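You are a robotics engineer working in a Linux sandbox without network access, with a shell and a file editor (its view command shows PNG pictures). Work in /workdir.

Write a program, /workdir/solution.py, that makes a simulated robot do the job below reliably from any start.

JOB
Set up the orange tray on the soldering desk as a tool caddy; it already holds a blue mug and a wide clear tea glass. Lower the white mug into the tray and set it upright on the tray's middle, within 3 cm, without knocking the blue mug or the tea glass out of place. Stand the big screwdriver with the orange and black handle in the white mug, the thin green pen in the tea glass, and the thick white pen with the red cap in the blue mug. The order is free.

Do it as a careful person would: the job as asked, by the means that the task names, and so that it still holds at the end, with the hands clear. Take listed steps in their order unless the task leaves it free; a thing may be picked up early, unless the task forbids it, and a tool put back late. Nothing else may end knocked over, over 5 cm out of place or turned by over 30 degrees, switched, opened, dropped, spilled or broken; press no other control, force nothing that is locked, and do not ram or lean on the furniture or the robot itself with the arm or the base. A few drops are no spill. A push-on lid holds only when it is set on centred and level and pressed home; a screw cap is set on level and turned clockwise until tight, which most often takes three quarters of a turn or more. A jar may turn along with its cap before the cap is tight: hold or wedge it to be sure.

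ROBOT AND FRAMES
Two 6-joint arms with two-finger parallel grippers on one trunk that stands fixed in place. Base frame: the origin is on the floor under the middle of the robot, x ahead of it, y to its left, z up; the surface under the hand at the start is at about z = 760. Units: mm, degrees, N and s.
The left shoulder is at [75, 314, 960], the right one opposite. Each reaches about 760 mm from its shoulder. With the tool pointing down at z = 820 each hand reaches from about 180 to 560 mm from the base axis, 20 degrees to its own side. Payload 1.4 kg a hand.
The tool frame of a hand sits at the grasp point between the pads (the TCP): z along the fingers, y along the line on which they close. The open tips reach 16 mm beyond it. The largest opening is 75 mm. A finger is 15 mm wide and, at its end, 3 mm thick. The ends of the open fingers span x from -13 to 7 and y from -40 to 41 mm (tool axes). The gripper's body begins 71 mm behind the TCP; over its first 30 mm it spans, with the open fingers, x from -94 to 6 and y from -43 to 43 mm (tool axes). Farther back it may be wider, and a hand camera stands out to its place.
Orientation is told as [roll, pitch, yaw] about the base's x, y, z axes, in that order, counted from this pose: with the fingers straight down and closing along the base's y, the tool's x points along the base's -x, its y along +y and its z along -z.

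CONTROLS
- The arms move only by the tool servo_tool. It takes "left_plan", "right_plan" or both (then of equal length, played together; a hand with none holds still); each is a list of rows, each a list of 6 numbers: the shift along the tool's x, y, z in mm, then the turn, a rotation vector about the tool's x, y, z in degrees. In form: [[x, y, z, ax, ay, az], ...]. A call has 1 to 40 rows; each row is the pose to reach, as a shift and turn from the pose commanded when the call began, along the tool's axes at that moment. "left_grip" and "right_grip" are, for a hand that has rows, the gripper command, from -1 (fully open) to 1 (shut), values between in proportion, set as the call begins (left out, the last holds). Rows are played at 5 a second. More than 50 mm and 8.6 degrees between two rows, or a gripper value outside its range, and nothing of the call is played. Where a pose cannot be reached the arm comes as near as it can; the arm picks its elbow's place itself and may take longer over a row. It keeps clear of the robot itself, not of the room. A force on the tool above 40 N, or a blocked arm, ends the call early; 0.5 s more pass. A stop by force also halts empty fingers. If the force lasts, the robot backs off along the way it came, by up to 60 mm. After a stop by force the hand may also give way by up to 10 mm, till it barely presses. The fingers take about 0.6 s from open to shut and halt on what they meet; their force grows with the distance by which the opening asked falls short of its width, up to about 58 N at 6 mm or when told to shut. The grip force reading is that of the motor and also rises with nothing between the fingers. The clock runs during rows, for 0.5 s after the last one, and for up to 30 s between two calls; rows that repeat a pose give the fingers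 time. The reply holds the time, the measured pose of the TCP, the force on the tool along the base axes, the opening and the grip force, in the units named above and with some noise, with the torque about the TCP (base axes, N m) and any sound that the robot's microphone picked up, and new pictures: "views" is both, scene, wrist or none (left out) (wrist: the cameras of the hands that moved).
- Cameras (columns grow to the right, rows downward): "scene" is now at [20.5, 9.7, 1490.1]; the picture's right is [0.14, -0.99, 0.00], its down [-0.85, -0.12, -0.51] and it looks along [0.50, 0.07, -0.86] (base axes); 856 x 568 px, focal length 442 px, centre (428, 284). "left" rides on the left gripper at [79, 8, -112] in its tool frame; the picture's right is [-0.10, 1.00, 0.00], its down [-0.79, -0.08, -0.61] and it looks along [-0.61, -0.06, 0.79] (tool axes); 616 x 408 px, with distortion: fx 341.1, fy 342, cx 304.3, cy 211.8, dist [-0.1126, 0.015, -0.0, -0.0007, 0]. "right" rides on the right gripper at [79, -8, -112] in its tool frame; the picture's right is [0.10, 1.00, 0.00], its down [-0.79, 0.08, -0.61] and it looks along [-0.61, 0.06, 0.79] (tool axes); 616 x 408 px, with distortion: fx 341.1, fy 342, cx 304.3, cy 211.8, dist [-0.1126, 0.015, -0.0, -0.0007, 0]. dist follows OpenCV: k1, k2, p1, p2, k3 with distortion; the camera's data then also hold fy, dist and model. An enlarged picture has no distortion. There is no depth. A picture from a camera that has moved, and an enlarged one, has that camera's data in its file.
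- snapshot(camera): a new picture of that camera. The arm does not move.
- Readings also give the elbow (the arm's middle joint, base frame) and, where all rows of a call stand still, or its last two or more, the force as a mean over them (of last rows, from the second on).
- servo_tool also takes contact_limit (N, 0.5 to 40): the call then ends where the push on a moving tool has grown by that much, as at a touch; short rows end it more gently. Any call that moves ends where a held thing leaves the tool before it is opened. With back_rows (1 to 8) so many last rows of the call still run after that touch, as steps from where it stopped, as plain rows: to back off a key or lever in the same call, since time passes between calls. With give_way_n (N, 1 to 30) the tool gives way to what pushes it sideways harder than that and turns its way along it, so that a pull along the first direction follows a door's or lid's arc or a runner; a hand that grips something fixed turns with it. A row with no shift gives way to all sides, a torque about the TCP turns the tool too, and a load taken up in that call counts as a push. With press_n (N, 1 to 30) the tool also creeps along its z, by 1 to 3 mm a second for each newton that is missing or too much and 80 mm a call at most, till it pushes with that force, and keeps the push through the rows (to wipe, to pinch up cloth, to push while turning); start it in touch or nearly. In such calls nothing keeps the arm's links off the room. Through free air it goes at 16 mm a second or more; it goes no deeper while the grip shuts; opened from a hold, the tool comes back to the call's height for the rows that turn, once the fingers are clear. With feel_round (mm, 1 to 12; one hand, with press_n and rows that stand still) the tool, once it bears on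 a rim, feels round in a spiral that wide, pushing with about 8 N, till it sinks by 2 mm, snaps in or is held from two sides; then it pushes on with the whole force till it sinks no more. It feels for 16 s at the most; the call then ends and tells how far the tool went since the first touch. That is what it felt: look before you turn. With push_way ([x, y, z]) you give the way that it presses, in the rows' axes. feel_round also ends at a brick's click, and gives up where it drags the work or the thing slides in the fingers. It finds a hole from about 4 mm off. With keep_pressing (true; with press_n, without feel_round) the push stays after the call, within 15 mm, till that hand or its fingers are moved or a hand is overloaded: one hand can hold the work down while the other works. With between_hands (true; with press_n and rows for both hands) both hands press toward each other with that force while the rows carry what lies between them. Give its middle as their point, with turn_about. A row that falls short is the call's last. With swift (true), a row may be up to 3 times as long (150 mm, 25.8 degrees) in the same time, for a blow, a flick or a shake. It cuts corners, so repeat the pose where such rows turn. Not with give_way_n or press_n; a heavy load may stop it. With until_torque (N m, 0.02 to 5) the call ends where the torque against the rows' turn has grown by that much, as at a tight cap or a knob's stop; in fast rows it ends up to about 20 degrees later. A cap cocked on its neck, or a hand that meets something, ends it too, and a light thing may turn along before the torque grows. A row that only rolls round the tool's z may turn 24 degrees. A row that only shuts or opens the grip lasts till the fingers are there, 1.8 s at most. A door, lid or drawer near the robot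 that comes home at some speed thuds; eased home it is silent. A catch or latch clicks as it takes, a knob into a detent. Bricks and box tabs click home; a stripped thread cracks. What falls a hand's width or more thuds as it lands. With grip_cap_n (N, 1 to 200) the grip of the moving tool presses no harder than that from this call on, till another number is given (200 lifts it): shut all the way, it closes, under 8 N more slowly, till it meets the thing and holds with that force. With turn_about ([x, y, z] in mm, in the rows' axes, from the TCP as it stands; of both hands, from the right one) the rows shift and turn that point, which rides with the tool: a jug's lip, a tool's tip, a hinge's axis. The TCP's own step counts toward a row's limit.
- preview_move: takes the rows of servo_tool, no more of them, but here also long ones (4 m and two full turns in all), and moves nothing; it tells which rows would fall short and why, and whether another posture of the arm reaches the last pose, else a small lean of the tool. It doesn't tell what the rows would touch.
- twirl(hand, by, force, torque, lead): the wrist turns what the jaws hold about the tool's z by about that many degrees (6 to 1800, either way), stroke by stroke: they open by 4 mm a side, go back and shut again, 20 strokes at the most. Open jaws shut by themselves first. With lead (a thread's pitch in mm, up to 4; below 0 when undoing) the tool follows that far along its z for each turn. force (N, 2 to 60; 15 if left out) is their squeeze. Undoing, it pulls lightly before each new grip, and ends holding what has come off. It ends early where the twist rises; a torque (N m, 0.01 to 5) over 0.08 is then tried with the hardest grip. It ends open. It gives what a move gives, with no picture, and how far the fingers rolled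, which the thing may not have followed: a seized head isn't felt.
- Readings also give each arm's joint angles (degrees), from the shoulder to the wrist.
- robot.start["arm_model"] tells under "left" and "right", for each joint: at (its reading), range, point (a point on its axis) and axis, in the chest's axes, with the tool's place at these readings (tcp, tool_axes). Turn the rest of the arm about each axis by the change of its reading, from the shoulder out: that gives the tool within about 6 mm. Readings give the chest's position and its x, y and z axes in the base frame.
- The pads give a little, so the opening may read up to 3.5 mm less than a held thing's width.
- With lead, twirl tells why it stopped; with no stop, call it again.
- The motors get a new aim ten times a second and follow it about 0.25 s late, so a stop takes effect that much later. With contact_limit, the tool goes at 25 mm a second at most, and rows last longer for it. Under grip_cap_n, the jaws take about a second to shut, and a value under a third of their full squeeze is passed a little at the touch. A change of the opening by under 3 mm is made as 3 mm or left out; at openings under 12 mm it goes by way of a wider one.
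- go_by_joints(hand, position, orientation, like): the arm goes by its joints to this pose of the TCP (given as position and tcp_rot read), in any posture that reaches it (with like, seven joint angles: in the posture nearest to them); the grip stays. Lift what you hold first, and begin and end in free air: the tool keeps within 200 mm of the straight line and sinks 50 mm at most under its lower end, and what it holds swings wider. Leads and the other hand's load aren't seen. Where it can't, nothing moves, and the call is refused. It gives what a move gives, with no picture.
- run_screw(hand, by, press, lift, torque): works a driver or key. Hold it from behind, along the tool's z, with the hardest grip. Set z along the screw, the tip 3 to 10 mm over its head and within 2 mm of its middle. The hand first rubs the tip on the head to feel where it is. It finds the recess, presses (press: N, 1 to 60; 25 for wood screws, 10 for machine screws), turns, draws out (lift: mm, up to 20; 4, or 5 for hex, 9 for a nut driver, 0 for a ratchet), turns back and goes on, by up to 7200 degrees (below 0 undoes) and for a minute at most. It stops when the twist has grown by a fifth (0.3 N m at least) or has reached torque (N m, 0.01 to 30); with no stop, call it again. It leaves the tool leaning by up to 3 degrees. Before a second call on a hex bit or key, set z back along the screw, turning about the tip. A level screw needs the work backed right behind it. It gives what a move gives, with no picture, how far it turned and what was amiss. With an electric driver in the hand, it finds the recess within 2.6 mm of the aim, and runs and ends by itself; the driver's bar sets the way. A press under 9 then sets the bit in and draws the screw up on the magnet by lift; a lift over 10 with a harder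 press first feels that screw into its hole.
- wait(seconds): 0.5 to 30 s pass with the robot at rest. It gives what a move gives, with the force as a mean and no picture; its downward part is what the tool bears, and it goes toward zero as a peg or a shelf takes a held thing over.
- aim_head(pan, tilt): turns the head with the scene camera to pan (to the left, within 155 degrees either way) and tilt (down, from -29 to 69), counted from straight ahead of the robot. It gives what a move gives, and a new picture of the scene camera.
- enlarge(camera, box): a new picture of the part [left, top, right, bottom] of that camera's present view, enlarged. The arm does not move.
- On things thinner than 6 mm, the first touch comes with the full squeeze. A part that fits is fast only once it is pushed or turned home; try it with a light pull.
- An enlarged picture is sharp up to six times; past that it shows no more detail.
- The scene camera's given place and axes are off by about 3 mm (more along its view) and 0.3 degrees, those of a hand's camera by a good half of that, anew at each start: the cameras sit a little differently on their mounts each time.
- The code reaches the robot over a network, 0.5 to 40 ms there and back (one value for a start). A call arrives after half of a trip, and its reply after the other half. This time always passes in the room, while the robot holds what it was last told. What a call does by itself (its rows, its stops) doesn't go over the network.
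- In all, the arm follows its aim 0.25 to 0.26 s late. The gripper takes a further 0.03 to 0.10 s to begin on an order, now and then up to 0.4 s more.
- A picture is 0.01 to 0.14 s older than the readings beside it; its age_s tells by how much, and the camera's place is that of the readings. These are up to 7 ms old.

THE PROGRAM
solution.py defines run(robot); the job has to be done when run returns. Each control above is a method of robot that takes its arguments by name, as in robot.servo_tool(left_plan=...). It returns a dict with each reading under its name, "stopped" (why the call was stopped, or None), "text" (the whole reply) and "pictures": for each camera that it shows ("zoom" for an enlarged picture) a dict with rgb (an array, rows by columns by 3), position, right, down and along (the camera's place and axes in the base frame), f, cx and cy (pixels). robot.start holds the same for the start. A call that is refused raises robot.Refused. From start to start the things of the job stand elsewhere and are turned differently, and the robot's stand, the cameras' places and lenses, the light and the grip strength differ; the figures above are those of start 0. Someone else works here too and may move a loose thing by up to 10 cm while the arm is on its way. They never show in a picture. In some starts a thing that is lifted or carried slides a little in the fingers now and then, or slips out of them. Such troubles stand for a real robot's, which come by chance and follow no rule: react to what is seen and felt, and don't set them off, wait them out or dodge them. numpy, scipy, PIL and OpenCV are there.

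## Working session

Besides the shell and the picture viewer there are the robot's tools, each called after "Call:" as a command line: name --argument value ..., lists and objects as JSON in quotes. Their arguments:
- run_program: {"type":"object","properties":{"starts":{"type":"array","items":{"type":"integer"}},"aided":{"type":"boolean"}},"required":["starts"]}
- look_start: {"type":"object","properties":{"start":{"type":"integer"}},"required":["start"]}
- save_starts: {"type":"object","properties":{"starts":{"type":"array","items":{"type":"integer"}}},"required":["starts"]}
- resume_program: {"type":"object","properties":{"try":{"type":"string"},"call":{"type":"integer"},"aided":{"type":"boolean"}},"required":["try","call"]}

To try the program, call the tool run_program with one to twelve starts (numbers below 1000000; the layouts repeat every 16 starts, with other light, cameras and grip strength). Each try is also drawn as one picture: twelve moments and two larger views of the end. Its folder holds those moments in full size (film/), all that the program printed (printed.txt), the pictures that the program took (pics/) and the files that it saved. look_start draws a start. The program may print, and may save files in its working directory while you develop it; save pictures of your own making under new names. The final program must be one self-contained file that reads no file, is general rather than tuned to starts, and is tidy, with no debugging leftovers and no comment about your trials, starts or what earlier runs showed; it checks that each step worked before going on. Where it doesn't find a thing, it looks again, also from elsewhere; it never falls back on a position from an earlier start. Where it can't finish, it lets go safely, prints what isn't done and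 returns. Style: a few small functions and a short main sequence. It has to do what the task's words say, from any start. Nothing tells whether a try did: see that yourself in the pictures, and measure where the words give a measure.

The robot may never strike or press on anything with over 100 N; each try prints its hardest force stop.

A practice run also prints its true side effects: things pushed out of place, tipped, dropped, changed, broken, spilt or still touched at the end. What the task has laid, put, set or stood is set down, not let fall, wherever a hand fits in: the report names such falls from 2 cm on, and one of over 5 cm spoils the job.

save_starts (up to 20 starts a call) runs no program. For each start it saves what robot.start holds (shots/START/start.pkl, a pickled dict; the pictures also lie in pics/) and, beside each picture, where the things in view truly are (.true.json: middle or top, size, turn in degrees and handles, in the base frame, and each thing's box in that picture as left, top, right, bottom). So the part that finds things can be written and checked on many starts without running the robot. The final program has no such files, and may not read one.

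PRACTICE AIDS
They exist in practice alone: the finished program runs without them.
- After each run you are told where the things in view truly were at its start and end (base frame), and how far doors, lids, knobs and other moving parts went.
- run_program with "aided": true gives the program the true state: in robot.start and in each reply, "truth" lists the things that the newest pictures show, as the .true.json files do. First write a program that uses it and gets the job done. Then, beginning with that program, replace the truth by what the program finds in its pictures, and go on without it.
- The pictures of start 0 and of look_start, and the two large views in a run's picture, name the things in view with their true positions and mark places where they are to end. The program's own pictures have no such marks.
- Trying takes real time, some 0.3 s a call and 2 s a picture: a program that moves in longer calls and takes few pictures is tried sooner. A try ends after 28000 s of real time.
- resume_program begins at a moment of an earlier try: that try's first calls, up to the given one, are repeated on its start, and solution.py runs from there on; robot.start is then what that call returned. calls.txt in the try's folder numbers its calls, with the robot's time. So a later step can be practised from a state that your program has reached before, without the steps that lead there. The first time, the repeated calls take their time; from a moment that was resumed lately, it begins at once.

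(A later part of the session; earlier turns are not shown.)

View /workdir/pics/a.png

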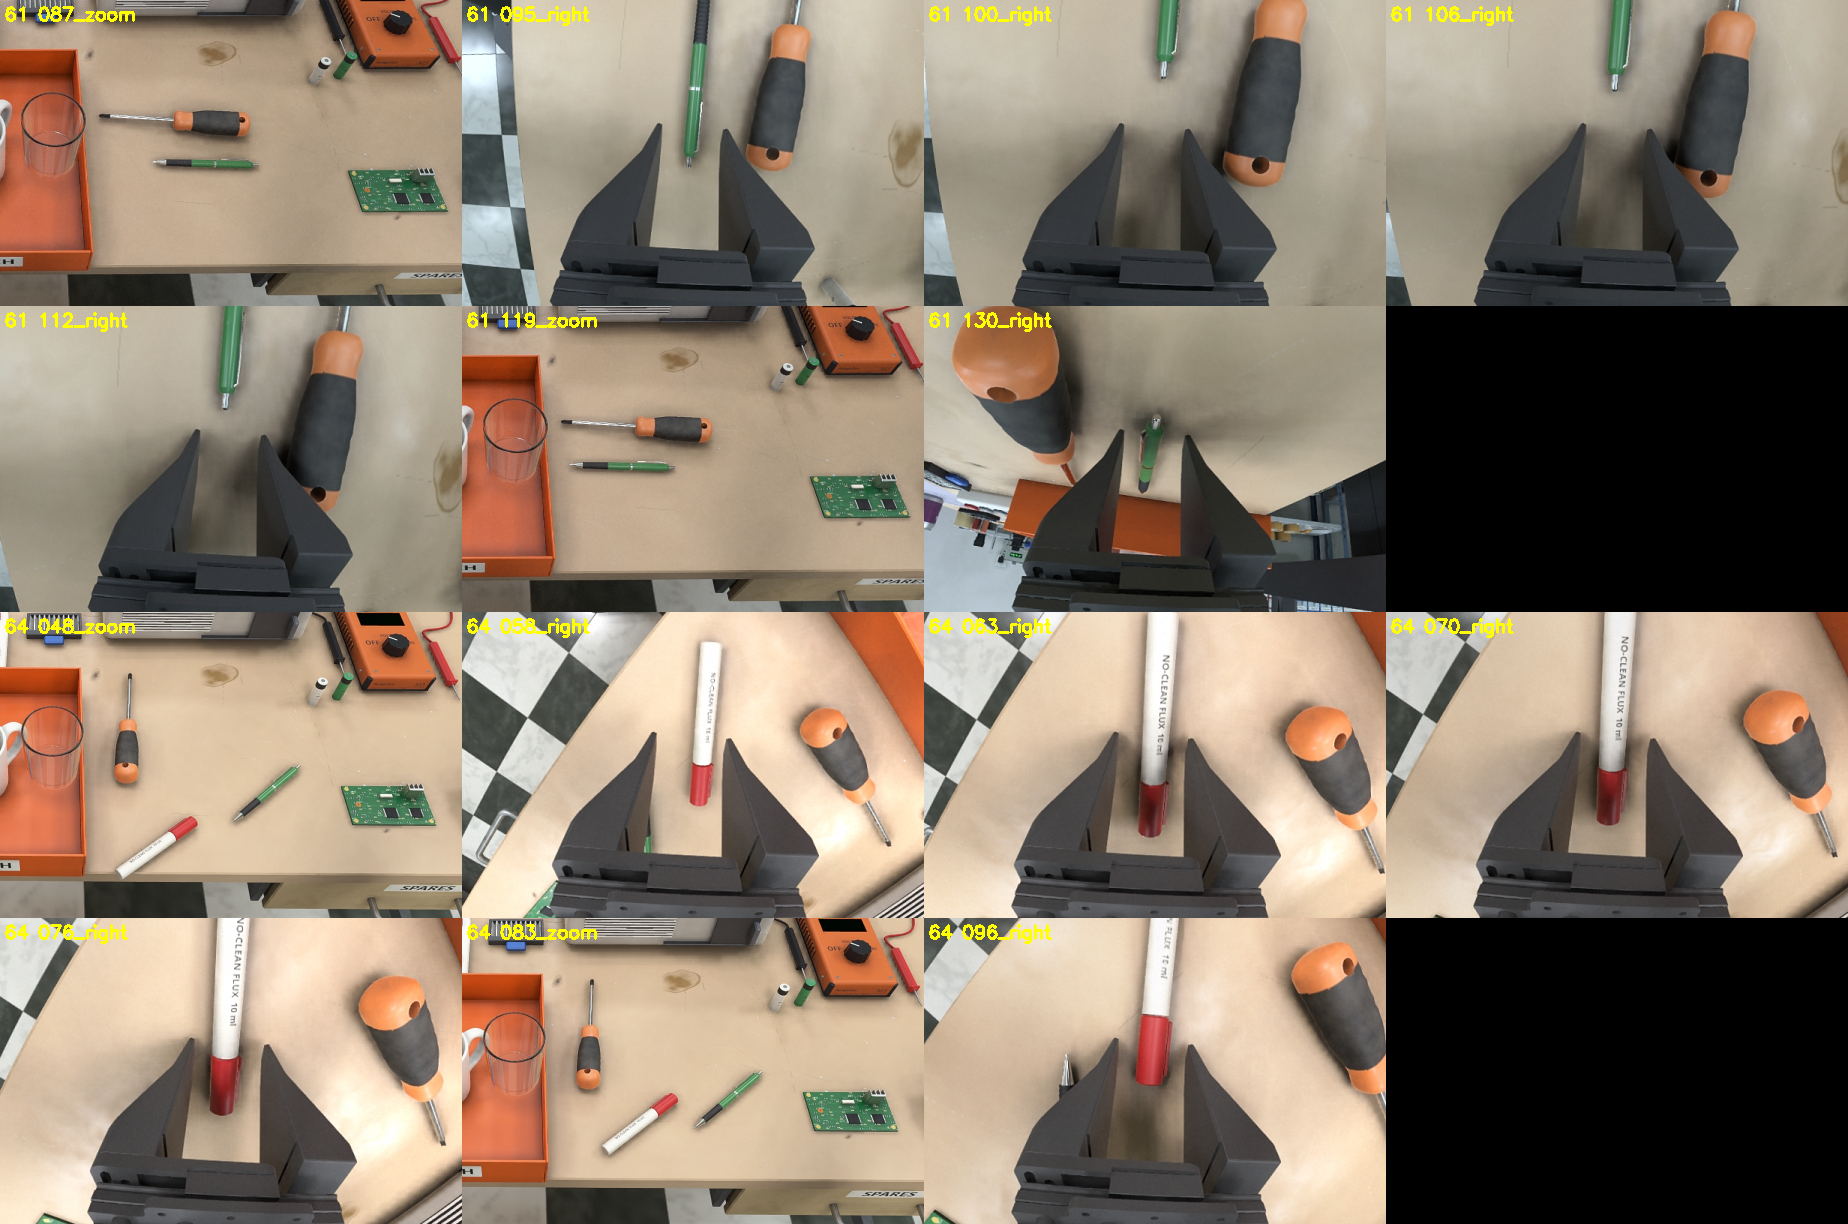

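```bash
cd /workdir; cmp solution.py runs/036_start65/solution.py && echo same
```

```text
same
```

Call:
run_program --starts '[66,67,68,69,70,71,72,75]'

```text
start 66: the program ran to its end; ended at 385 s after 170 calls; force stops 0; side effects: none; picture: runs/037_start66/film.png
truly, at the start (base frame, mm): mug middle [462.0, 391.0, 807.0], turned 0.0 degrees; dispatch tray top [545.0, 101.0, 763.0], turned -90.0 degrees; pen middle [471.0, -142.0, 765.0], turned -127.0 degrees; tea glass middle [554.0, 2.0, 809.0], turned -90.0 degrees; cross screwdriver middle [624.0, -290.0, 775.0], turned -14.0 degrees; flux pen middle [469.0, -288.0, 767.0], turned -85.0 degrees; mug middle [563.0, 198.0, 810.0], turned 0.0 degrees; cracked ballast board middle [500.0, -450.0, 772.0], turned -90.0 degrees; rechargeable cell middle [680.0, -390.0, 785.0], turned -90.0 degrees; desk spares drawer middle [538.0, -500.0, 659.0], slid to 0.0 (shut 0.0, open 312.0); new lamp module middle [500.0, -600.0, 790.0], turned -90.0 degrees; flat rechargeable cell middle [690.0, -430.0, 785.0], turned -90.0 degrees; white projector lens shutter middle [792.0, -346.0, 815.0], slid to 0.0 (shut 0.0, open 66.0); brass wool pot middle [695.0, 450.0, 769.0], turned -90.0 degrees; dispatch tray middle [545.0, 101.0, 790.0], turned -90.0 degrees
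truly, at the end (base frame, mm): mug middle [553.0, 90.0, 810.0], turned -36.0 degrees; pen middle [564.0, 6.0, 832.0], turned -141.0 degrees; tea glass middle [554.0, 2.0, 809.0], turned -90.0 degrees; cross screwdriver middle [569.0, 112.0, 864.0], turned -162.0 degrees; flux pen middle [549.0, 205.0, 834.0], turned -161.0 degrees; mug middle [563.0, 198.0, 810.0], turned 0.0 degrees; new lamp module middle [500.0, -600.0, 790.0], turned -90.0 degrees; cracked ballast board middle [500.0, -450.0, 772.0], turned -90.0 degrees; desk spares drawer middle [538.0, -500.0, 659.0], slid to 0.0 (shut 0.0, open 312.0)
truly, parts that move: desk spares drawer slides from 0 (shut) to 312 (open) mm: 0 at the start, 0 to 0 on the way, 0 at the end; white projector lens shutter slides from 0 (shut) to 66 (open) mm: 0 at the start, 0 to 0 on the way, 0 at the end; air conditioner remote battery lid turns from 0 (shut) to 105 (open) degrees: -0 at the start, -0 to -0 on the way, -0 at the end; solder spool reel turns from 0 (shut) to 360 (open) degrees: 0 at the start, 0 to 0 on the way, 0 at the end; air conditioner remote down button slides from 0 (shut) to 3 (open) mm: -0 at the start, -0 to -0 on the way, -0 at the end; air conditioner remote up button slides from 0 (shut) to 3 (open) mm: -0 at the start, -0 to -0 on the way, -0 at the end; air conditioner remote power button slides from 0 (shut) to 3 (open) mm: -0 at the start, -0 to -0 on the way, -0 at the end; multimeter range dial turns from 0 (shut) to 120 (open) degrees: 0 at the start, 0 to 0 on the way, 0 at the end
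Setback: the green pen is no longer where it was
Not in place: nothing

start 67: the program ran to its end; ended at 300 s after 129 calls; force stops 0; side effects: none; picture: runs/037_start67/film.png
truly, at the start (base frame, mm): mug middle [551.0, 350.0, 807.0], turned 0.0 degrees; dispatch tray top [545.0, 51.0, 763.0], turned -90.0 degrees; pen middle [414.0, -179.0, 765.0], turned 87.0 degrees; tea glass middle [554.0, -48.0, 809.0], turned -90.0 degrees; cross screwdriver middle [598.0, -226.0, 775.0], turned 81.0 degrees; flux pen middle [474.0, -195.0, 767.0], turned -112.0 degrees; mug middle [563.0, 148.0, 810.0], turned 0.0 degrees; cracked ballast board middle [500.0, -500.0, 772.0], turned -90.0 degrees; desk spares drawer middle [538.0, -550.0, 659.0], slid to 0.0 (shut 0.0, open 312.0); new lamp module middle [500.0, -650.0, 790.0], turned -90.0 degrees; dispatch tray middle [545.0, 51.0, 790.0], turned -90.0 degrees; white projector lens shutter middle [792.0, -396.0, 815.0], slid to 0.0 (shut 0.0, open 66.0); brass wool pot middle [695.0, 400.0, 769.0], turned -90.0 degrees; soldering iron power switch middle [700.0, 710.0, 788.0], turned to -7.0 degrees (shut -7.0, open 7.0); iron cord switch middle [700.0, 710.0, 772.0], turned -90.0 degrees
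truly, at the end (base frame, mm): mug middle [552.0, 40.0, 810.0], turned -33.0 degrees; pen middle [560.0, -38.0, 831.0], turned -120.0 degrees; tea glass middle [554.0, -48.0, 809.0], turned -90.0 degrees; cross screwdriver middle [543.0, 81.0, 864.0], turned -91.0 degrees; flux pen middle [554.0, 156.0, 834.0], turned 18.0 degrees; mug middle [563.0, 148.0, 810.0], turned 0.0 degrees; new lamp module middle [500.0, -650.0, 790.0], turned -90.0 degrees; cracked ballast board middle [500.0, -500.0, 772.0], turned -90.0 degrees
truly, parts that move: desk spares drawer slides from 0 (shut) to 312 (open) mm: 0 at the start, 0 to 0 on the way, 0 at the end; white projector lens shutter slides from 0 (shut) to 66 (open) mm: 0 at the start, 0 to 0 on the way, 0 at the end; soldering iron power switch turns from -7 (shut) to 7 (open) degrees: -7 at the start, -7 to -7 on the way, -7 at the end; air conditioner remote battery lid turns from 0 (shut) to 105 (open) degrees: -0 at the start, -0 to -0 on the way, -0 at the end; solder spool reel turns from 0 (shut) to 360 (open) degrees: 0 at the start, 0 to 0 on the way, 0 at the end; air conditioner remote down button slides from 0 (shut) to 3 (open) mm: -0 at the start, -0 to -0 on the way, -0 at the end; shutter key fob down button slides from 0 (shut) to 3 (open) mm: -0 at the start, -0 to -0 on the way, -0 at the end; shutter key fob stop button slides from 0 (shut) to 3 (open) mm: -0 at the start, -0 to -0 on the way, -0 at the end
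Not in place: nothing

start 68: the program ran to its end; ended at 297 s after 131 calls; force stops 0; side effects: none; picture: runs/037_start68/film.png
truly, at the start (base frame, mm): mug middle [521.0, 444.0, 807.0], turned 0.0 degrees; dispatch tray top [495.0, 51.0, 763.0], turned -90.0 degrees; pen middle [459.0, -187.0, 765.0], turned -89.0 degrees; tea glass middle [504.0, -48.0, 809.0], turned -90.0 degrees; cross screwdriver middle [591.0, -295.0, 775.0], turned 71.0 degrees; flux pen middle [454.0, -320.0, 767.0], turned -13.0 degrees; mug middle [513.0, 148.0, 810.0], turned 0.0 degrees; cracked ballast board middle [450.0, -500.0, 772.0], turned -90.0 degrees; desk spares drawer middle [488.0, -550.0, 659.0], slid to 0.0 (shut 0.0, open 312.0); white projector lens shutter middle [742.0, -396.0, 815.0], slid to 0.0 (shut 0.0, open 66.0); brass wool pot middle [645.0, 400.0, 769.0], turned -90.0 degrees; dispatch tray middle [495.0, 51.0, 790.0], turned -90.0 degrees; soldering iron power switch middle [650.0, 710.0, 788.0], turned to -7.0 degrees (shut -7.0, open 7.0); iron cord switch middle [650.0, 710.0, 772.0], turned -90.0 degrees; white projector focus dial middle [800.0, -390.0, 868.0], turned to 0.0 degrees (shut 0.0, open 120.0); multimeter range dial middle [705.0, -570.0, 806.0], turned to 0.0 degrees (shut 0.0, open 120.0)
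truly, at the end (base frame, mm): mug middle [500.0, 43.0, 810.0], turned -35.0 degrees; dispatch tray top [495.0, 51.0, 763.0], turned -90.0 degrees; pen middle [505.0, -35.0, 832.0], turned 74.0 degrees; tea glass middle [504.0, -48.0, 809.0], turned -90.0 degrees; cross screwdriver middle [504.0, 79.0, 864.0], turned -124.0 degrees; flux pen middle [503.0, 149.0, 828.0], turned 36.0 degrees; mug middle [513.0, 148.0, 810.0], turned 0.0 degrees; new lamp module middle [450.0, -650.0, 790.0], turned -90.0 degrees; cracked ballast board middle [450.0, -500.0, 772.0], turned -90.0 degrees; desk spares drawer middle [488.0, -550.0, 659.0], slid to 0.0 (shut 0.0, open 312.0)
truly, parts that move: desk spares drawer slides from 0 (shut) to 312 (open) mm: 0 at the start, 0 to 0 on the way, 0 at the end; white projector lens shutter slides from 0 (shut) to 66 (open) mm: 0 at the start, 0 to 0 on the way, 0 at the end; soldering iron power switch turns from -7 (shut) to 7 (open) degrees: -7 at the start, -7 to -7 on the way, -7 at the end; white projector focus dial turns from 0 (shut) to 120 (open) degrees: 0 at the start, 0 to 0 on the way, 0 at the end; multimeter range dial turns from 0 (shut) to 120 (open) degrees: 0 at the start, 0 to 0 on the way, 0 at the end; white projector lamp cover turns from 0 (shut) to 105 (open) degrees: -0 at the start, -0 to -0 on the way, -0 at the end; air conditioner remote battery lid turns from 0 (shut) to 105 (open) degrees: -0 at the start, -0 to -0 on the way, -0 at the end; solder spool reel turns from 0 (shut) to 360 (open) degrees: 0 at the start, 0 to 0 on the way, 0 at the end
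Not in place: nothing

start 69: the program ran to its end; ended at 286 s after 128 calls; force stops 0; side effects: none; picture: runs/037_start69/film.png
truly, at the start (base frame, mm): mug middle [518.0, 399.0, 807.0], turned 0.0 degrees; dispatch tray top [495.0, 1.0, 763.0], turned -90.0 degrees; pen middle [456.0, -286.0, 765.0], turned -84.0 degrees; tea glass middle [504.0, -98.0, 809.0], turned -90.0 degrees; cross screwdriver middle [575.0, -326.0, 775.0], turned 116.0 degrees; flux pen middle [383.0, -338.0, 767.0], turned 114.0 degrees; mug middle [513.0, 98.0, 810.0], turned 0.0 degrees; cracked ballast board middle [450.0, -550.0, 772.0], turned -90.0 degrees; rechargeable cell middle [630.0, -490.0, 785.0], turned -90.0 degrees; dispatch tray middle [495.0, 1.0, 790.0], turned -90.0 degrees; flat rechargeable cell middle [640.0, -530.0, 785.0], turned -90.0 degrees; soldering iron power switch middle [650.0, 660.0, 788.0], turned to -7.0 degrees (shut -7.0, open 7.0); iron cord switch middle [650.0, 660.0, 772.0], turned -90.0 degrees; brass wool pot middle [645.0, 350.0, 769.0], turned -90.0 degrees; desk spares drawer middle [488.0, -600.0, 659.0], slid to 0.0 (shut 0.0, open 312.0); air conditioner remote battery lid middle [666.0, 0.0, 793.0], turned to -0.0 degrees (shut 0.0, open 105.0)
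truly, at the end (base frame, mm): mug middle [500.0, -6.0, 810.0], turned -32.0 degrees; pen middle [509.0, -86.0, 832.0], turned 62.0 degrees; tea glass middle [504.0, -98.0, 809.0], turned -90.0 degrees; cross screwdriver middle [512.0, 19.0, 864.0], turned -147.0 degrees; flux pen middle [508.0, 108.0, 832.0], turned 38.0 degrees; mug middle [513.0, 98.0, 810.0], turned 0.0 degrees; cracked ballast board middle [450.0, -550.0, 772.0], turned -90.0 degrees; new lamp module middle [450.0, -700.0, 790.0], turned -90.0 degrees; desk spares drawer middle [488.0, -600.0, 659.0], slid to 0.0 (shut 0.0, open 312.0)
truly, parts that move: soldering iron power switch turns from -7 (shut) to 7 (open) degrees: -7 at the start, -7 to -7 on the way, -7 at the end; desk spares drawer slides from 0 (shut) to 312 (open) mm: 0 at the start, 0 to 0 on the way, 0 at the end; air conditioner remote battery lid turns from 0 (shut) to 105 (open) degrees: -0 at the start, -0 to -0 on the way, -0 at the end; white projector lamp cover turns from 0 (shut) to 105 (open) degrees: -0 at the start, -0 to -0 on the way, -0 at the end; white projector focus dial turns from 0 (shut) to 120 (open) degrees: 0 at the start, 0 to 0 on the way, 0 at the end; solder spool reel turns from 0 (shut) to 360 (open) degrees: 0 at the start, 0 to 0 on the way, 0 at the end; air conditioner remote down button slides from 0 (shut) to 3 (open) mm: -0 at the start, -0 to -0 on the way, -0 at the end; shutter key fob down button slides from 0 (shut) to 3 (open) mm: -0 at the start, -0 to -0 on the way, -0 at the end
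Not in place: nothing

start 70: the program ran to its end; ended at 291 s after 130 calls; force stops 0; side effects: none; picture: runs/037_start70/film.png
truly, at the start (base frame, mm): mug middle [497.0, 318.0, 807.0], turned 0.0 degrees; dispatch tray top [495.0, 101.0, 763.0], turned -90.0 degrees; pen middle [472.0, -252.0, 765.0], turned -96.0 degrees; tea glass middle [504.0, 2.0, 809.0], turned -90.0 degrees; cross screwdriver middle [550.0, -326.0, 775.0], turned 107.0 degrees; flux pen middle [417.0, -271.0, 767.0], turned 82.0 degrees; mug middle [513.0, 198.0, 810.0], turned 0.0 degrees; cracked ballast board middle [450.0, -450.0, 772.0], turned -90.0 degrees; desk spares drawer middle [488.0, -500.0, 659.0], slid to 0.0 (shut 0.0, open 312.0); new lamp module middle [450.0, -600.0, 790.0], turned -90.0 degrees; brass wool pot middle [645.0, 450.0, 769.0], turned -90.0 degrees; white projector lens shutter middle [742.0, -346.0, 815.0], slid to 0.0 (shut 0.0, open 66.0); solder spool reel middle [645.0, 325.0, 800.0], turned to 0.0 degrees (shut 0.0, open 360.0); solder spool middle [645.0, 335.0, 790.0], turned -90.0 degrees; white projector focus dial middle [800.0, -340.0, 868.0], turned to 0.0 degrees (shut 0.0, open 120.0); soldering iron power switch middle [650.0, 760.0, 788.0], turned to -7.0 degrees (shut -7.0, open 7.0)
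truly, at the end (base frame, mm): mug middle [498.0, 87.0, 810.0], turned -42.0 degrees; dispatch tray top [495.0, 101.0, 763.0], turned -90.0 degrees; pen middle [514.0, 8.0, 832.0], turned -136.0 degrees; tea glass middle [504.0, 2.0, 809.0], turned -90.0 degrees; cross screwdriver middle [494.0, 115.0, 859.0], turned -121.0 degrees; flux pen middle [497.0, 203.0, 834.0], turned -30.0 degrees; mug middle [513.0, 198.0, 810.0], turned 0.0 degrees; new lamp module middle [450.0, -600.0, 790.0], turned -90.0 degrees; cracked ballast board middle [450.0, -450.0, 772.0], turned -90.0 degrees; desk spares drawer middle [488.0, -500.0, 659.0], slid to 0.0 (shut 0.0, open 312.0)
truly, parts that move: desk spares drawer slides from 0 (shut) to 312 (open) mm: 0 at the start, 0 to 0 on the way, 0 at the end; white projector lens shutter slides from 0 (shut) to 66 (open) mm: 0 at the start, 0 to 0 on the way, 0 at the end; solder spool reel turns from 0 (shut) to 360 (open) degrees: 0 at the start, 0 to 0 on the way, 0 at the end; white projector focus dial turns from 0 (shut) to 120 (open) degrees: 0 at the start, 0 to 0 on the way, 0 at the end; soldering iron power switch turns from -7 (shut) to 7 (open) degrees: -7 at the start, -7 to -7 on the way, -7 at the end; white projector lamp cover turns from 0 (shut) to 105 (open) degrees: -0 at the start, -0 to -0 on the way, -0 at the end; air conditioner remote battery lid turns from 0 (shut) to 105 (open) degrees: -0 at the start, -0 to -0 on the way, -0 at the end; air conditioner remote down button slides from 0 (shut) to 3 (open) mm: -0 at the start, -0 to -0 on the way, -0 at the end
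Not in place: nothing

start 71: the program ran to its end; ended at 303 s after 127 calls; force stops 0; side effects: none; picture: runs/037_start71/film.png
truly, at the start (base frame, mm): mug middle [532.0, 292.0, 807.0], turned 0.0 degrees; dispatch tray top [495.0, 51.0, 763.0], turned -90.0 degrees; pen middle [504.0, -177.0, 765.0], turned -88.0 degrees; tea glass middle [504.0, -48.0, 809.0], turned -90.0 degrees; cross screwdriver middle [588.0, -230.0, 775.0], turned 108.0 degrees; flux pen middle [450.0, -259.0, 767.0], turned -91.0 degrees; mug middle [513.0, 148.0, 810.0], turned 0.0 degrees; cracked ballast board middle [450.0, -500.0, 772.0], turned -90.0 degrees; solder spool reel middle [645.0, 275.0, 800.0], turned to 0.0 degrees (shut 0.0, open 360.0); solder spool middle [645.0, 285.0, 790.0], turned -90.0 degrees; dispatch tray middle [495.0, 51.0, 790.0], turned -90.0 degrees; brass wool pot middle [645.0, 400.0, 769.0], turned -90.0 degrees; desk spares drawer middle [488.0, -550.0, 659.0], slid to 0.0 (shut 0.0, open 312.0); white projector lens shutter middle [742.0, -396.0, 815.0], slid to 0.0 (shut 0.0, open 66.0); air conditioner remote battery lid middle [666.0, 50.0, 793.0], turned to -0.0 degrees (shut 0.0, open 105.0); pry stick middle [744.0, 196.0, 763.0], turned -75.0 degrees
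truly, at the end (base frame, mm): mug middle [490.0, 35.0, 810.0], turned -133.0 degrees; dispatch tray top [495.0, 51.0, 763.0], turned -90.0 degrees; pen middle [515.0, -41.0, 831.0], turned 38.0 degrees; tea glass middle [504.0, -48.0, 809.0], turned -90.0 degrees; cross screwdriver middle [517.0, 77.0, 864.0], turned -112.0 degrees; flux pen middle [504.0, 154.0, 828.0], turned 73.0 degrees; mug middle [513.0, 148.0, 810.0], turned 0.0 degrees; new lamp module middle [450.0, -650.0, 790.0], turned -90.0 degrees; cracked ballast board middle [450.0, -500.0, 772.0], turned -90.0 degrees; desk spares drawer middle [488.0, -550.0, 659.0], slid to 0.0 (shut 0.0, open 312.0)
truly, parts that move: solder spool reel turns from 0 (shut) to 360 (open) degrees: 0 at the start, 0 to 0 on the way, 0 at the end; desk spares drawer slides from 0 (shut) to 312 (open) mm: 0 at the start, 0 to 0 on the way, 0 at the end; white projector lens shutter slides from 0 (shut) to 66 (open) mm: 0 at the start, 0 to 0 on the way, 0 at the end; air conditioner remote battery lid turns from 0 (shut) to 105 (open) degrees: -0 at the start, -0 to -0 on the way, -0 at the end; white projector focus dial turns from 0 (shut) to 120 (open) degrees: 0 at the start, 0 to 0 on the way, 0 at the end; multimeter range dial turns from 0 (shut) to 120 (open) degrees: 0 at the start, 0 to 0 on the way, 0 at the end; white projector lamp cover turns from 0 (shut) to 105 (open) degrees: -0 at the start, -0 to -0 on the way, -0 at the end; air conditioner remote down button slides from 0 (shut) to 3 (open) mm: -0 at the start, -0 to -0 on the way, -0 at the end
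Not in place: nothing

start 72: the program ran to its end; ended at 320 s after 138 calls; force stops 0; side effects: none; picture: runs/037_start72/film.png
truly, at the start (base frame, mm): mug middle [489.0, 471.0, 807.0], turned 0.0 degrees; dispatch tray top [445.0, 101.0, 763.0], turned -90.0 degrees; pen middle [417.0, -220.0, 765.0], turned -99.0 degrees; tea glass middle [454.0, 2.0, 809.0], turned -90.0 degrees; cross screwdriver middle [538.0, -188.0, 775.0], turned 60.0 degrees; flux pen middle [350.0, -197.0, 767.0], turned -109.0 degrees; mug middle [463.0, 198.0, 810.0], turned 0.0 degrees; cracked ballast board middle [400.0, -450.0, 772.0], turned -90.0 degrees; desk spares drawer middle [438.0, -500.0, 659.0], slid to 0.0 (shut 0.0, open 312.0); white projector lens shutter middle [692.0, -346.0, 815.0], slid to 0.0 (shut 0.0, open 66.0); new lamp module middle [400.0, -600.0, 790.0], turned -90.0 degrees; multimeter range dial middle [655.0, -520.0, 806.0], turned to 0.0 degrees (shut 0.0, open 120.0); brass wool pot middle [595.0, 450.0, 769.0], turned -90.0 degrees; white projector focus dial middle [750.0, -340.0, 868.0], turned to 0.0 degrees (shut 0.0, open 120.0); black meter probe middle [685.0, -450.0, 767.0], turned 0.0 degrees; soldering iron power switch middle [600.0, 760.0, 788.0], turned to -7.0 degrees (shut -7.0, open 7.0)
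truly, at the end (base frame, mm): mug middle [450.0, 89.0, 810.0], turned -35.0 degrees; dispatch tray top [445.0, 101.0, 763.0], turned -90.0 degrees; pen middle [457.0, 14.0, 832.0], turned -123.0 degrees; tea glass middle [454.0, 2.0, 809.0], turned -90.0 degrees; cross screwdriver middle [466.0, 92.0, 864.0], turned 163.0 degrees; flux pen middle [455.0, 209.0, 834.0], turned 18.0 degrees; mug middle [463.0, 198.0, 810.0], turned 0.0 degrees; new lamp module middle [400.0, -600.0, 790.0], turned -90.0 degrees; cracked ballast board middle [400.0, -450.0, 772.0], turned -90.0 degrees; desk spares drawer middle [438.0, -500.0, 659.0], slid to 0.0 (shut 0.0, open 312.0); flat rechargeable cell middle [590.0, -430.0, 785.0], turned -90.0 degrees; rechargeable cell middle [580.0, -390.0, 785.0], turned -90.0 degrees
truly, parts that move: desk spares drawer slides from 0 (shut) to 312 (open) mm: 0 at the start, 0 to 0 on the way, 0 at the end; white projector lens shutter slides from 0 (shut) to 66 (open) mm: 0 at the start, 0 to 0 on the way, 0 at the end; multimeter range dial turns from 0 (shut) to 120 (open) degrees: 0 at the start, 0 to 0 on the way, 0 at the end; white projector focus dial turns from 0 (shut) to 120 (open) degrees: 0 at the start, 0 to 0 on the way, 0 at the end; soldering iron power switch turns from -7 (shut) to 7 (open) degrees: -7 at the start, -7 to -7 on the way, -7 at the end; white projector lamp cover turns from 0 (shut) to 105 (open) degrees: -0 at the start, -0 to -0 on the way, -0 at the end; air conditioner remote battery lid turns from 0 (shut) to 105 (open) degrees: -0 at the start, -0 to -0 on the way, -0 at the end; solder spool reel turns from 0 (shut) to 360 (open) degrees: 0 at the start, 0 to 0 on the way, 0 at the end
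Setback: the white mug is no longer where it was
Not in place: nothing

start 75: the program ran to its end; ended at 368 s after 160 calls; force stops 0; side effects: none; picture: runs/037_start75/film.png
truly, at the start (base frame, mm): mug middle [499.0, 359.0, 807.0], turned 0.0 degrees; dispatch tray top [595.0, 51.0, 763.0], turned -90.0 degrees; pen middle [559.0, -181.0, 765.0], turned -108.0 degrees; tea glass middle [604.0, -48.0, 809.0], turned -90.0 degrees; cross screwdriver middle [655.0, -230.0, 775.0], turned -68.0 degrees; flux pen middle [470.0, -290.0, 767.0], turned 96.0 degrees; mug middle [613.0, 148.0, 810.0], turned 0.0 degrees; cracked ballast board middle [550.0, -500.0, 772.0], turned -90.0 degrees; rechargeable cell middle [730.0, -440.0, 785.0], turned -90.0 degrees; desk spares drawer middle [588.0, -550.0, 659.0], slid to 0.0 (shut 0.0, open 312.0); new lamp module middle [550.0, -650.0, 790.0], turned -90.0 degrees; dispatch tray middle [595.0, 51.0, 790.0], turned -90.0 degrees
truly, at the end (base frame, mm): mug middle [603.0, 37.0, 810.0], turned -43.0 degrees; pen middle [617.0, -39.0, 832.0], turned 30.0 degrees; tea glass middle [606.0, -47.0, 809.0], turned -90.0 degrees; cross screwdriver middle [620.0, 62.0, 863.0], turned -169.0 degrees; flux pen middle [605.0, 159.0, 834.0], turned -40.0 degrees; mug middle [613.0, 148.0, 810.0], turned 0.0 degrees; new lamp module middle [550.0, -650.0, 790.0], turned -90.0 degrees; cracked ballast board middle [550.0, -500.0, 772.0], turned -90.0 degrees
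truly, parts that move: desk spares drawer slides from 0 (shut) to 312 (open) mm: 0 at the start, 0 to 0 on the way, 0 at the end; air conditioner remote battery lid turns from 0 (shut) to 105 (open) degrees: -0 at the start, -0 to -0 on the way, -0 at the end; solder spool reel turns from 0 (shut) to 360 (open) degrees: 0 at the start, 0 to 0 on the way, 0 at the end; air conditioner remote down button slides from 0 (shut) to 3 (open) mm: -0 at the start, -0 to -0 on the way, -0 at the end; shutter key fob down button slides from 0 (shut) to 3 (open) mm: -0 at the start, -0 to -0 on the way, -0 at the end; air conditioner remote up button slides from 0 (shut) to 3 (open) mm: -0 at the start, -0 to -0 on the way, -0 at the end; air conditioner remote power button slides from 0 (shut) to 3 (open) mm: -0 at the start, -0 to -0 on the way, -0 at the end; white projector lens shutter slides from 0 (shut) to 66 (open) mm: 0 at the start, 0 to 0 on the way, 0 at the end
Not in place: nothing
```

```bash
cd /workdir; cmp solution.py runs/037_start75/solution.py && echo same; ls runs | tail -18; ls runs/037_start75; python -m py_compile solution.py && echo compiles; wc -l solution.py; grep -nE "open\(|truth|pickle|imwrite|\.save\(" solution.py
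```

```text
same
034_start9
035_start9
036_start57
036_start58
036_start60
036_start61
036_start62
036_start63
036_start64
036_start65
037_start66
037_start67
037_start68
037_start69
037_start70
037_start71
037_start72
037_start75
calls.txt
film
film.png
pics
printed.txt
solution.py
compiles
996 solution.py
```

```bash
cd /workdir; for d in runs/036_start* runs/037_start*; do echo "== $d"; cat $d/printed.txt | head -20; done
```

```text
== runs/036_start57
Setback: stopped in row 12 (right hand): the held thing left the tool; the commanded pose is now the measured one
Not in place: nothing
== runs/036_start58
Setback: stopped in row 4 (right hand): the held thing left the tool; the commanded pose is now the measured one
Setback: stopped in row 28 (right hand): the held thing left the tool; the commanded pose is now the measured one
Setback: the screwdriver is nowhere to be seen
Setback: the screwdriver is nowhere to be seen
Setback: the screwdriver is nowhere to be seen
Setback: the screwdriver is nowhere to be seen
Setback: the screwdriver is nowhere to be seen
Setback: the screwdriver is nowhere to be seen
Not in place: screwdriver
== runs/036_start60
Not in place: nothing
== runs/036_start61
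Setback: the fingers do not come to stand round the green pen
Not in place: nothing
== runs/036_start62
Not in place: nothing
== runs/036_start63
Setback: the white mug is no longer where it was
Not in place: nothing
== runs/036_start64
Setback: the fingers do not come to stand round the white pen
Setback: stopped in row 9 (right hand): the held thing left the tool; the commanded pose is now the measured one
Not in place: nothing
== runs/036_start65
Setback: the screwdriver is no longer where it was
Not in place: nothing
== runs/037_start66
Setback: the green pen is no longer where it was
Not in place: nothing
== runs/037_start67
Not in place: nothing
== runs/037_start68
Not in place: nothing
== runs/037_start69
Not in place: nothing
== runs/037_start70
Not in place: nothing
== runs/037_start71
Not in place: nothing
== runs/037_start72
Setback: the white mug is no longer where it was
Not in place: nothing
== runs/037_start75
Not in place: nothing
```

View /workdir/runs/037_start75/film.png

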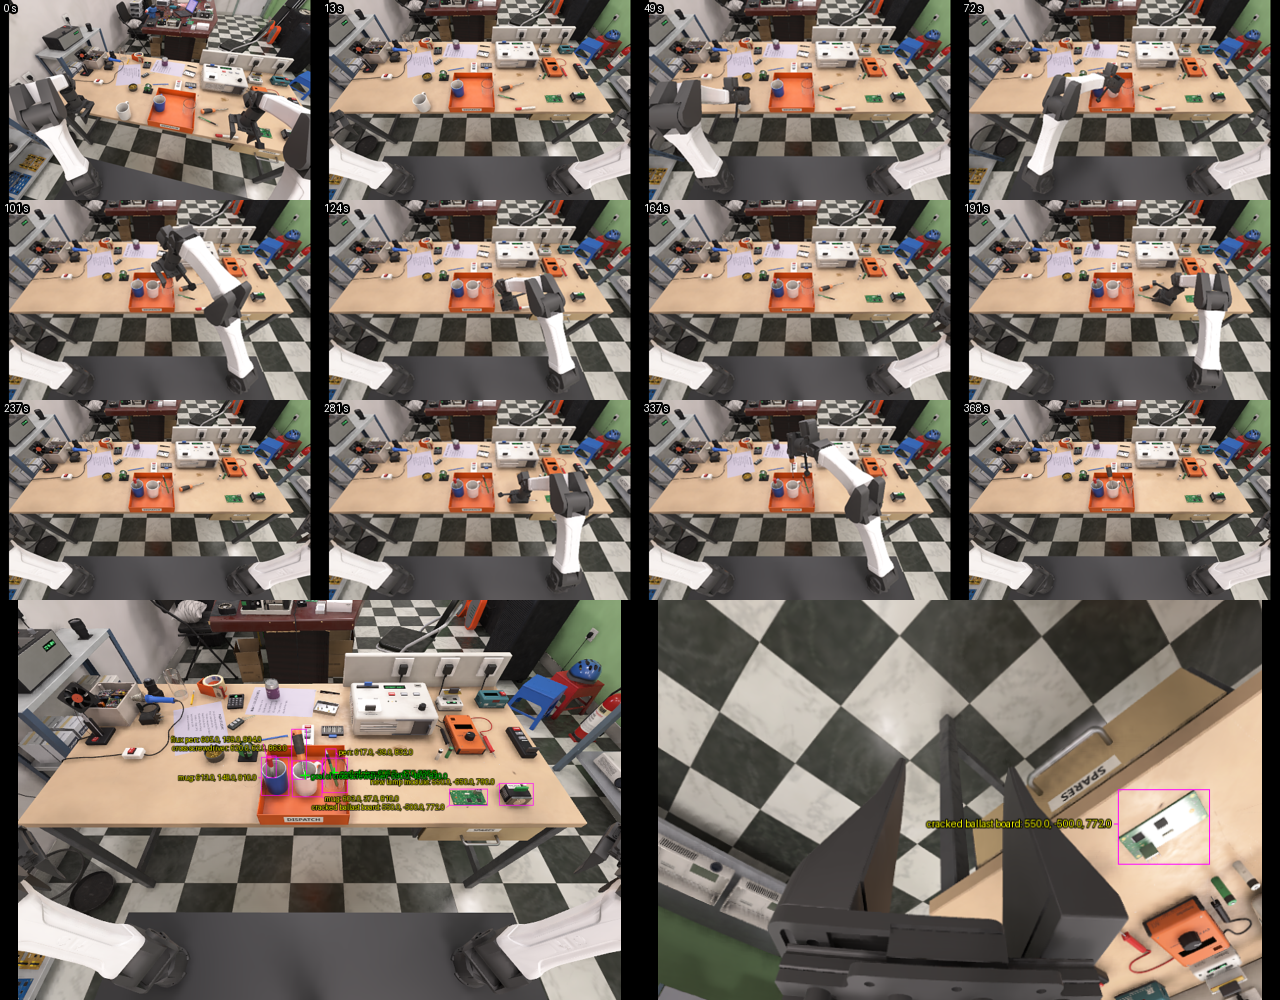

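```bash
cd /workdir; ls runs/037_start75/film; cat dev/t31.py
```

```text
00_0s.png
01_13s.png
02_49s.png
03_72s.png
04_101s.png
05_124s.png
06_164s.png
07_191s.png
08_237s.png
09_281s.png
10_337s.png
11_368s.png
# last tray zoom of each run, cropped -> pics/a.png
import sys,glob,cv2,numpy as np
ims=[]
for r in sys.argv[1:]:
    f=sorted(glob.glob(f'../runs/{r}/pics/*zoom*.png'),key=lambda s:int(s.split('/')[-1].split('_')[0]))[-3]
    im=cv2.imread(f); h,w=im.shape[:2]; im=cv2.resize(im[:h*3//4,w//5:w*4//5],(440,366),interpolation=cv2.INTER_AREA); cv2.putText(im,r,(4,18),0,.6,(0,0,0),2); ims.append(im)
ims+=[ims[0]*0]*(-len(ims)%3 if len(ims)>3 else 0)
cv2.imwrite('../pics/a.png',np.vstack([np.hstack(ims[i:i+3]) for i in range(0,len(ims),3)]))
```

```bash
cd /workdir; OPENBLAS_NUM_THREADS=1 python - <<'E'
import glob,cv2,numpy as np
ims=[]
for d in sorted(glob.glob('runs/036_start*'))+sorted(glob.glob('runs/037_start*')):
    f=sorted(glob.glob(d+'/film/*.png'))[-1]
    im=cv2.imread(f)
    hsv=cv2.cvtColor(im,cv2.COLOR_BGR2HSV)
    m=((hsv[...,0]<12)&(hsv[...,1]>160)&(hsv[...,2]>110)).astype(np.uint8)
    m[:im.shape[0]//4]=0
    m=cv2.morphologyEx(m,cv2.MORPH_CLOSE,np.ones((5,5),np.uint8))
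    n,l,s,c=cv2.connectedComponentsWithStats(m)
    k=1+np.argmax(s[1:,4]); x,y,w,h,_=s[k]
    cx,cy=x+w/2,y+h/2-10
    r=im.shape[1]/856*95
    crop=cv2.getRectSubPix(im,(int(2*r),int(2*r*.9)),(float(cx),float(cy)))
    crop=cv2.resize(crop,(380,342),interpolation=cv2.INTER_CUBIC)
    cv2.putText(crop,d[5:],(4,18),0,.6,(0,0,0),2); ims.append(crop)
cv2.imwrite('pics/a.png',np.vstack([np.hstack(ims[i:i+4]) for i in range(0,16,4)]))
E
for d in runs/036_start* runs/037_start*; do cmp -s solution.py $d/solution.py && echo -n "same " || echo -n "DIFF "; done
```

```text
same same same same same same same same same same same same same same same same 
```

View /workdir/pics/a.png

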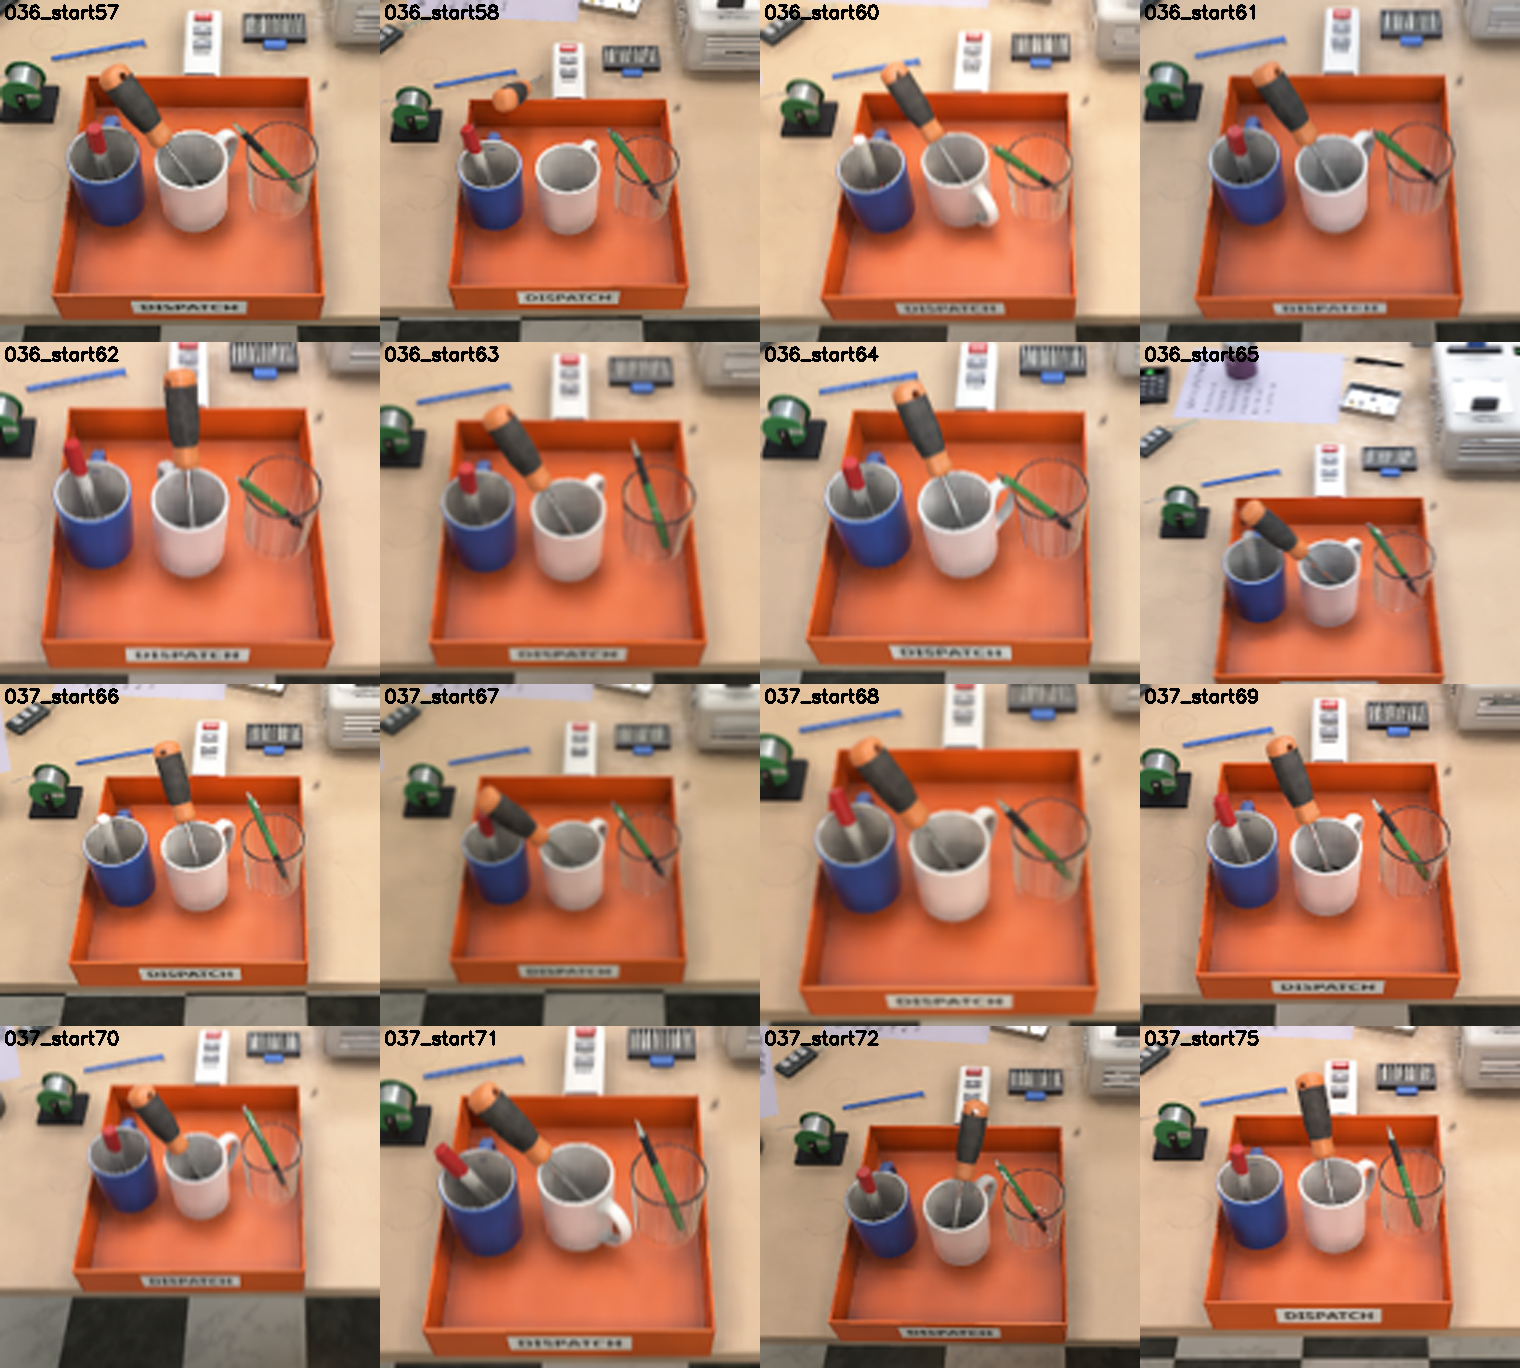

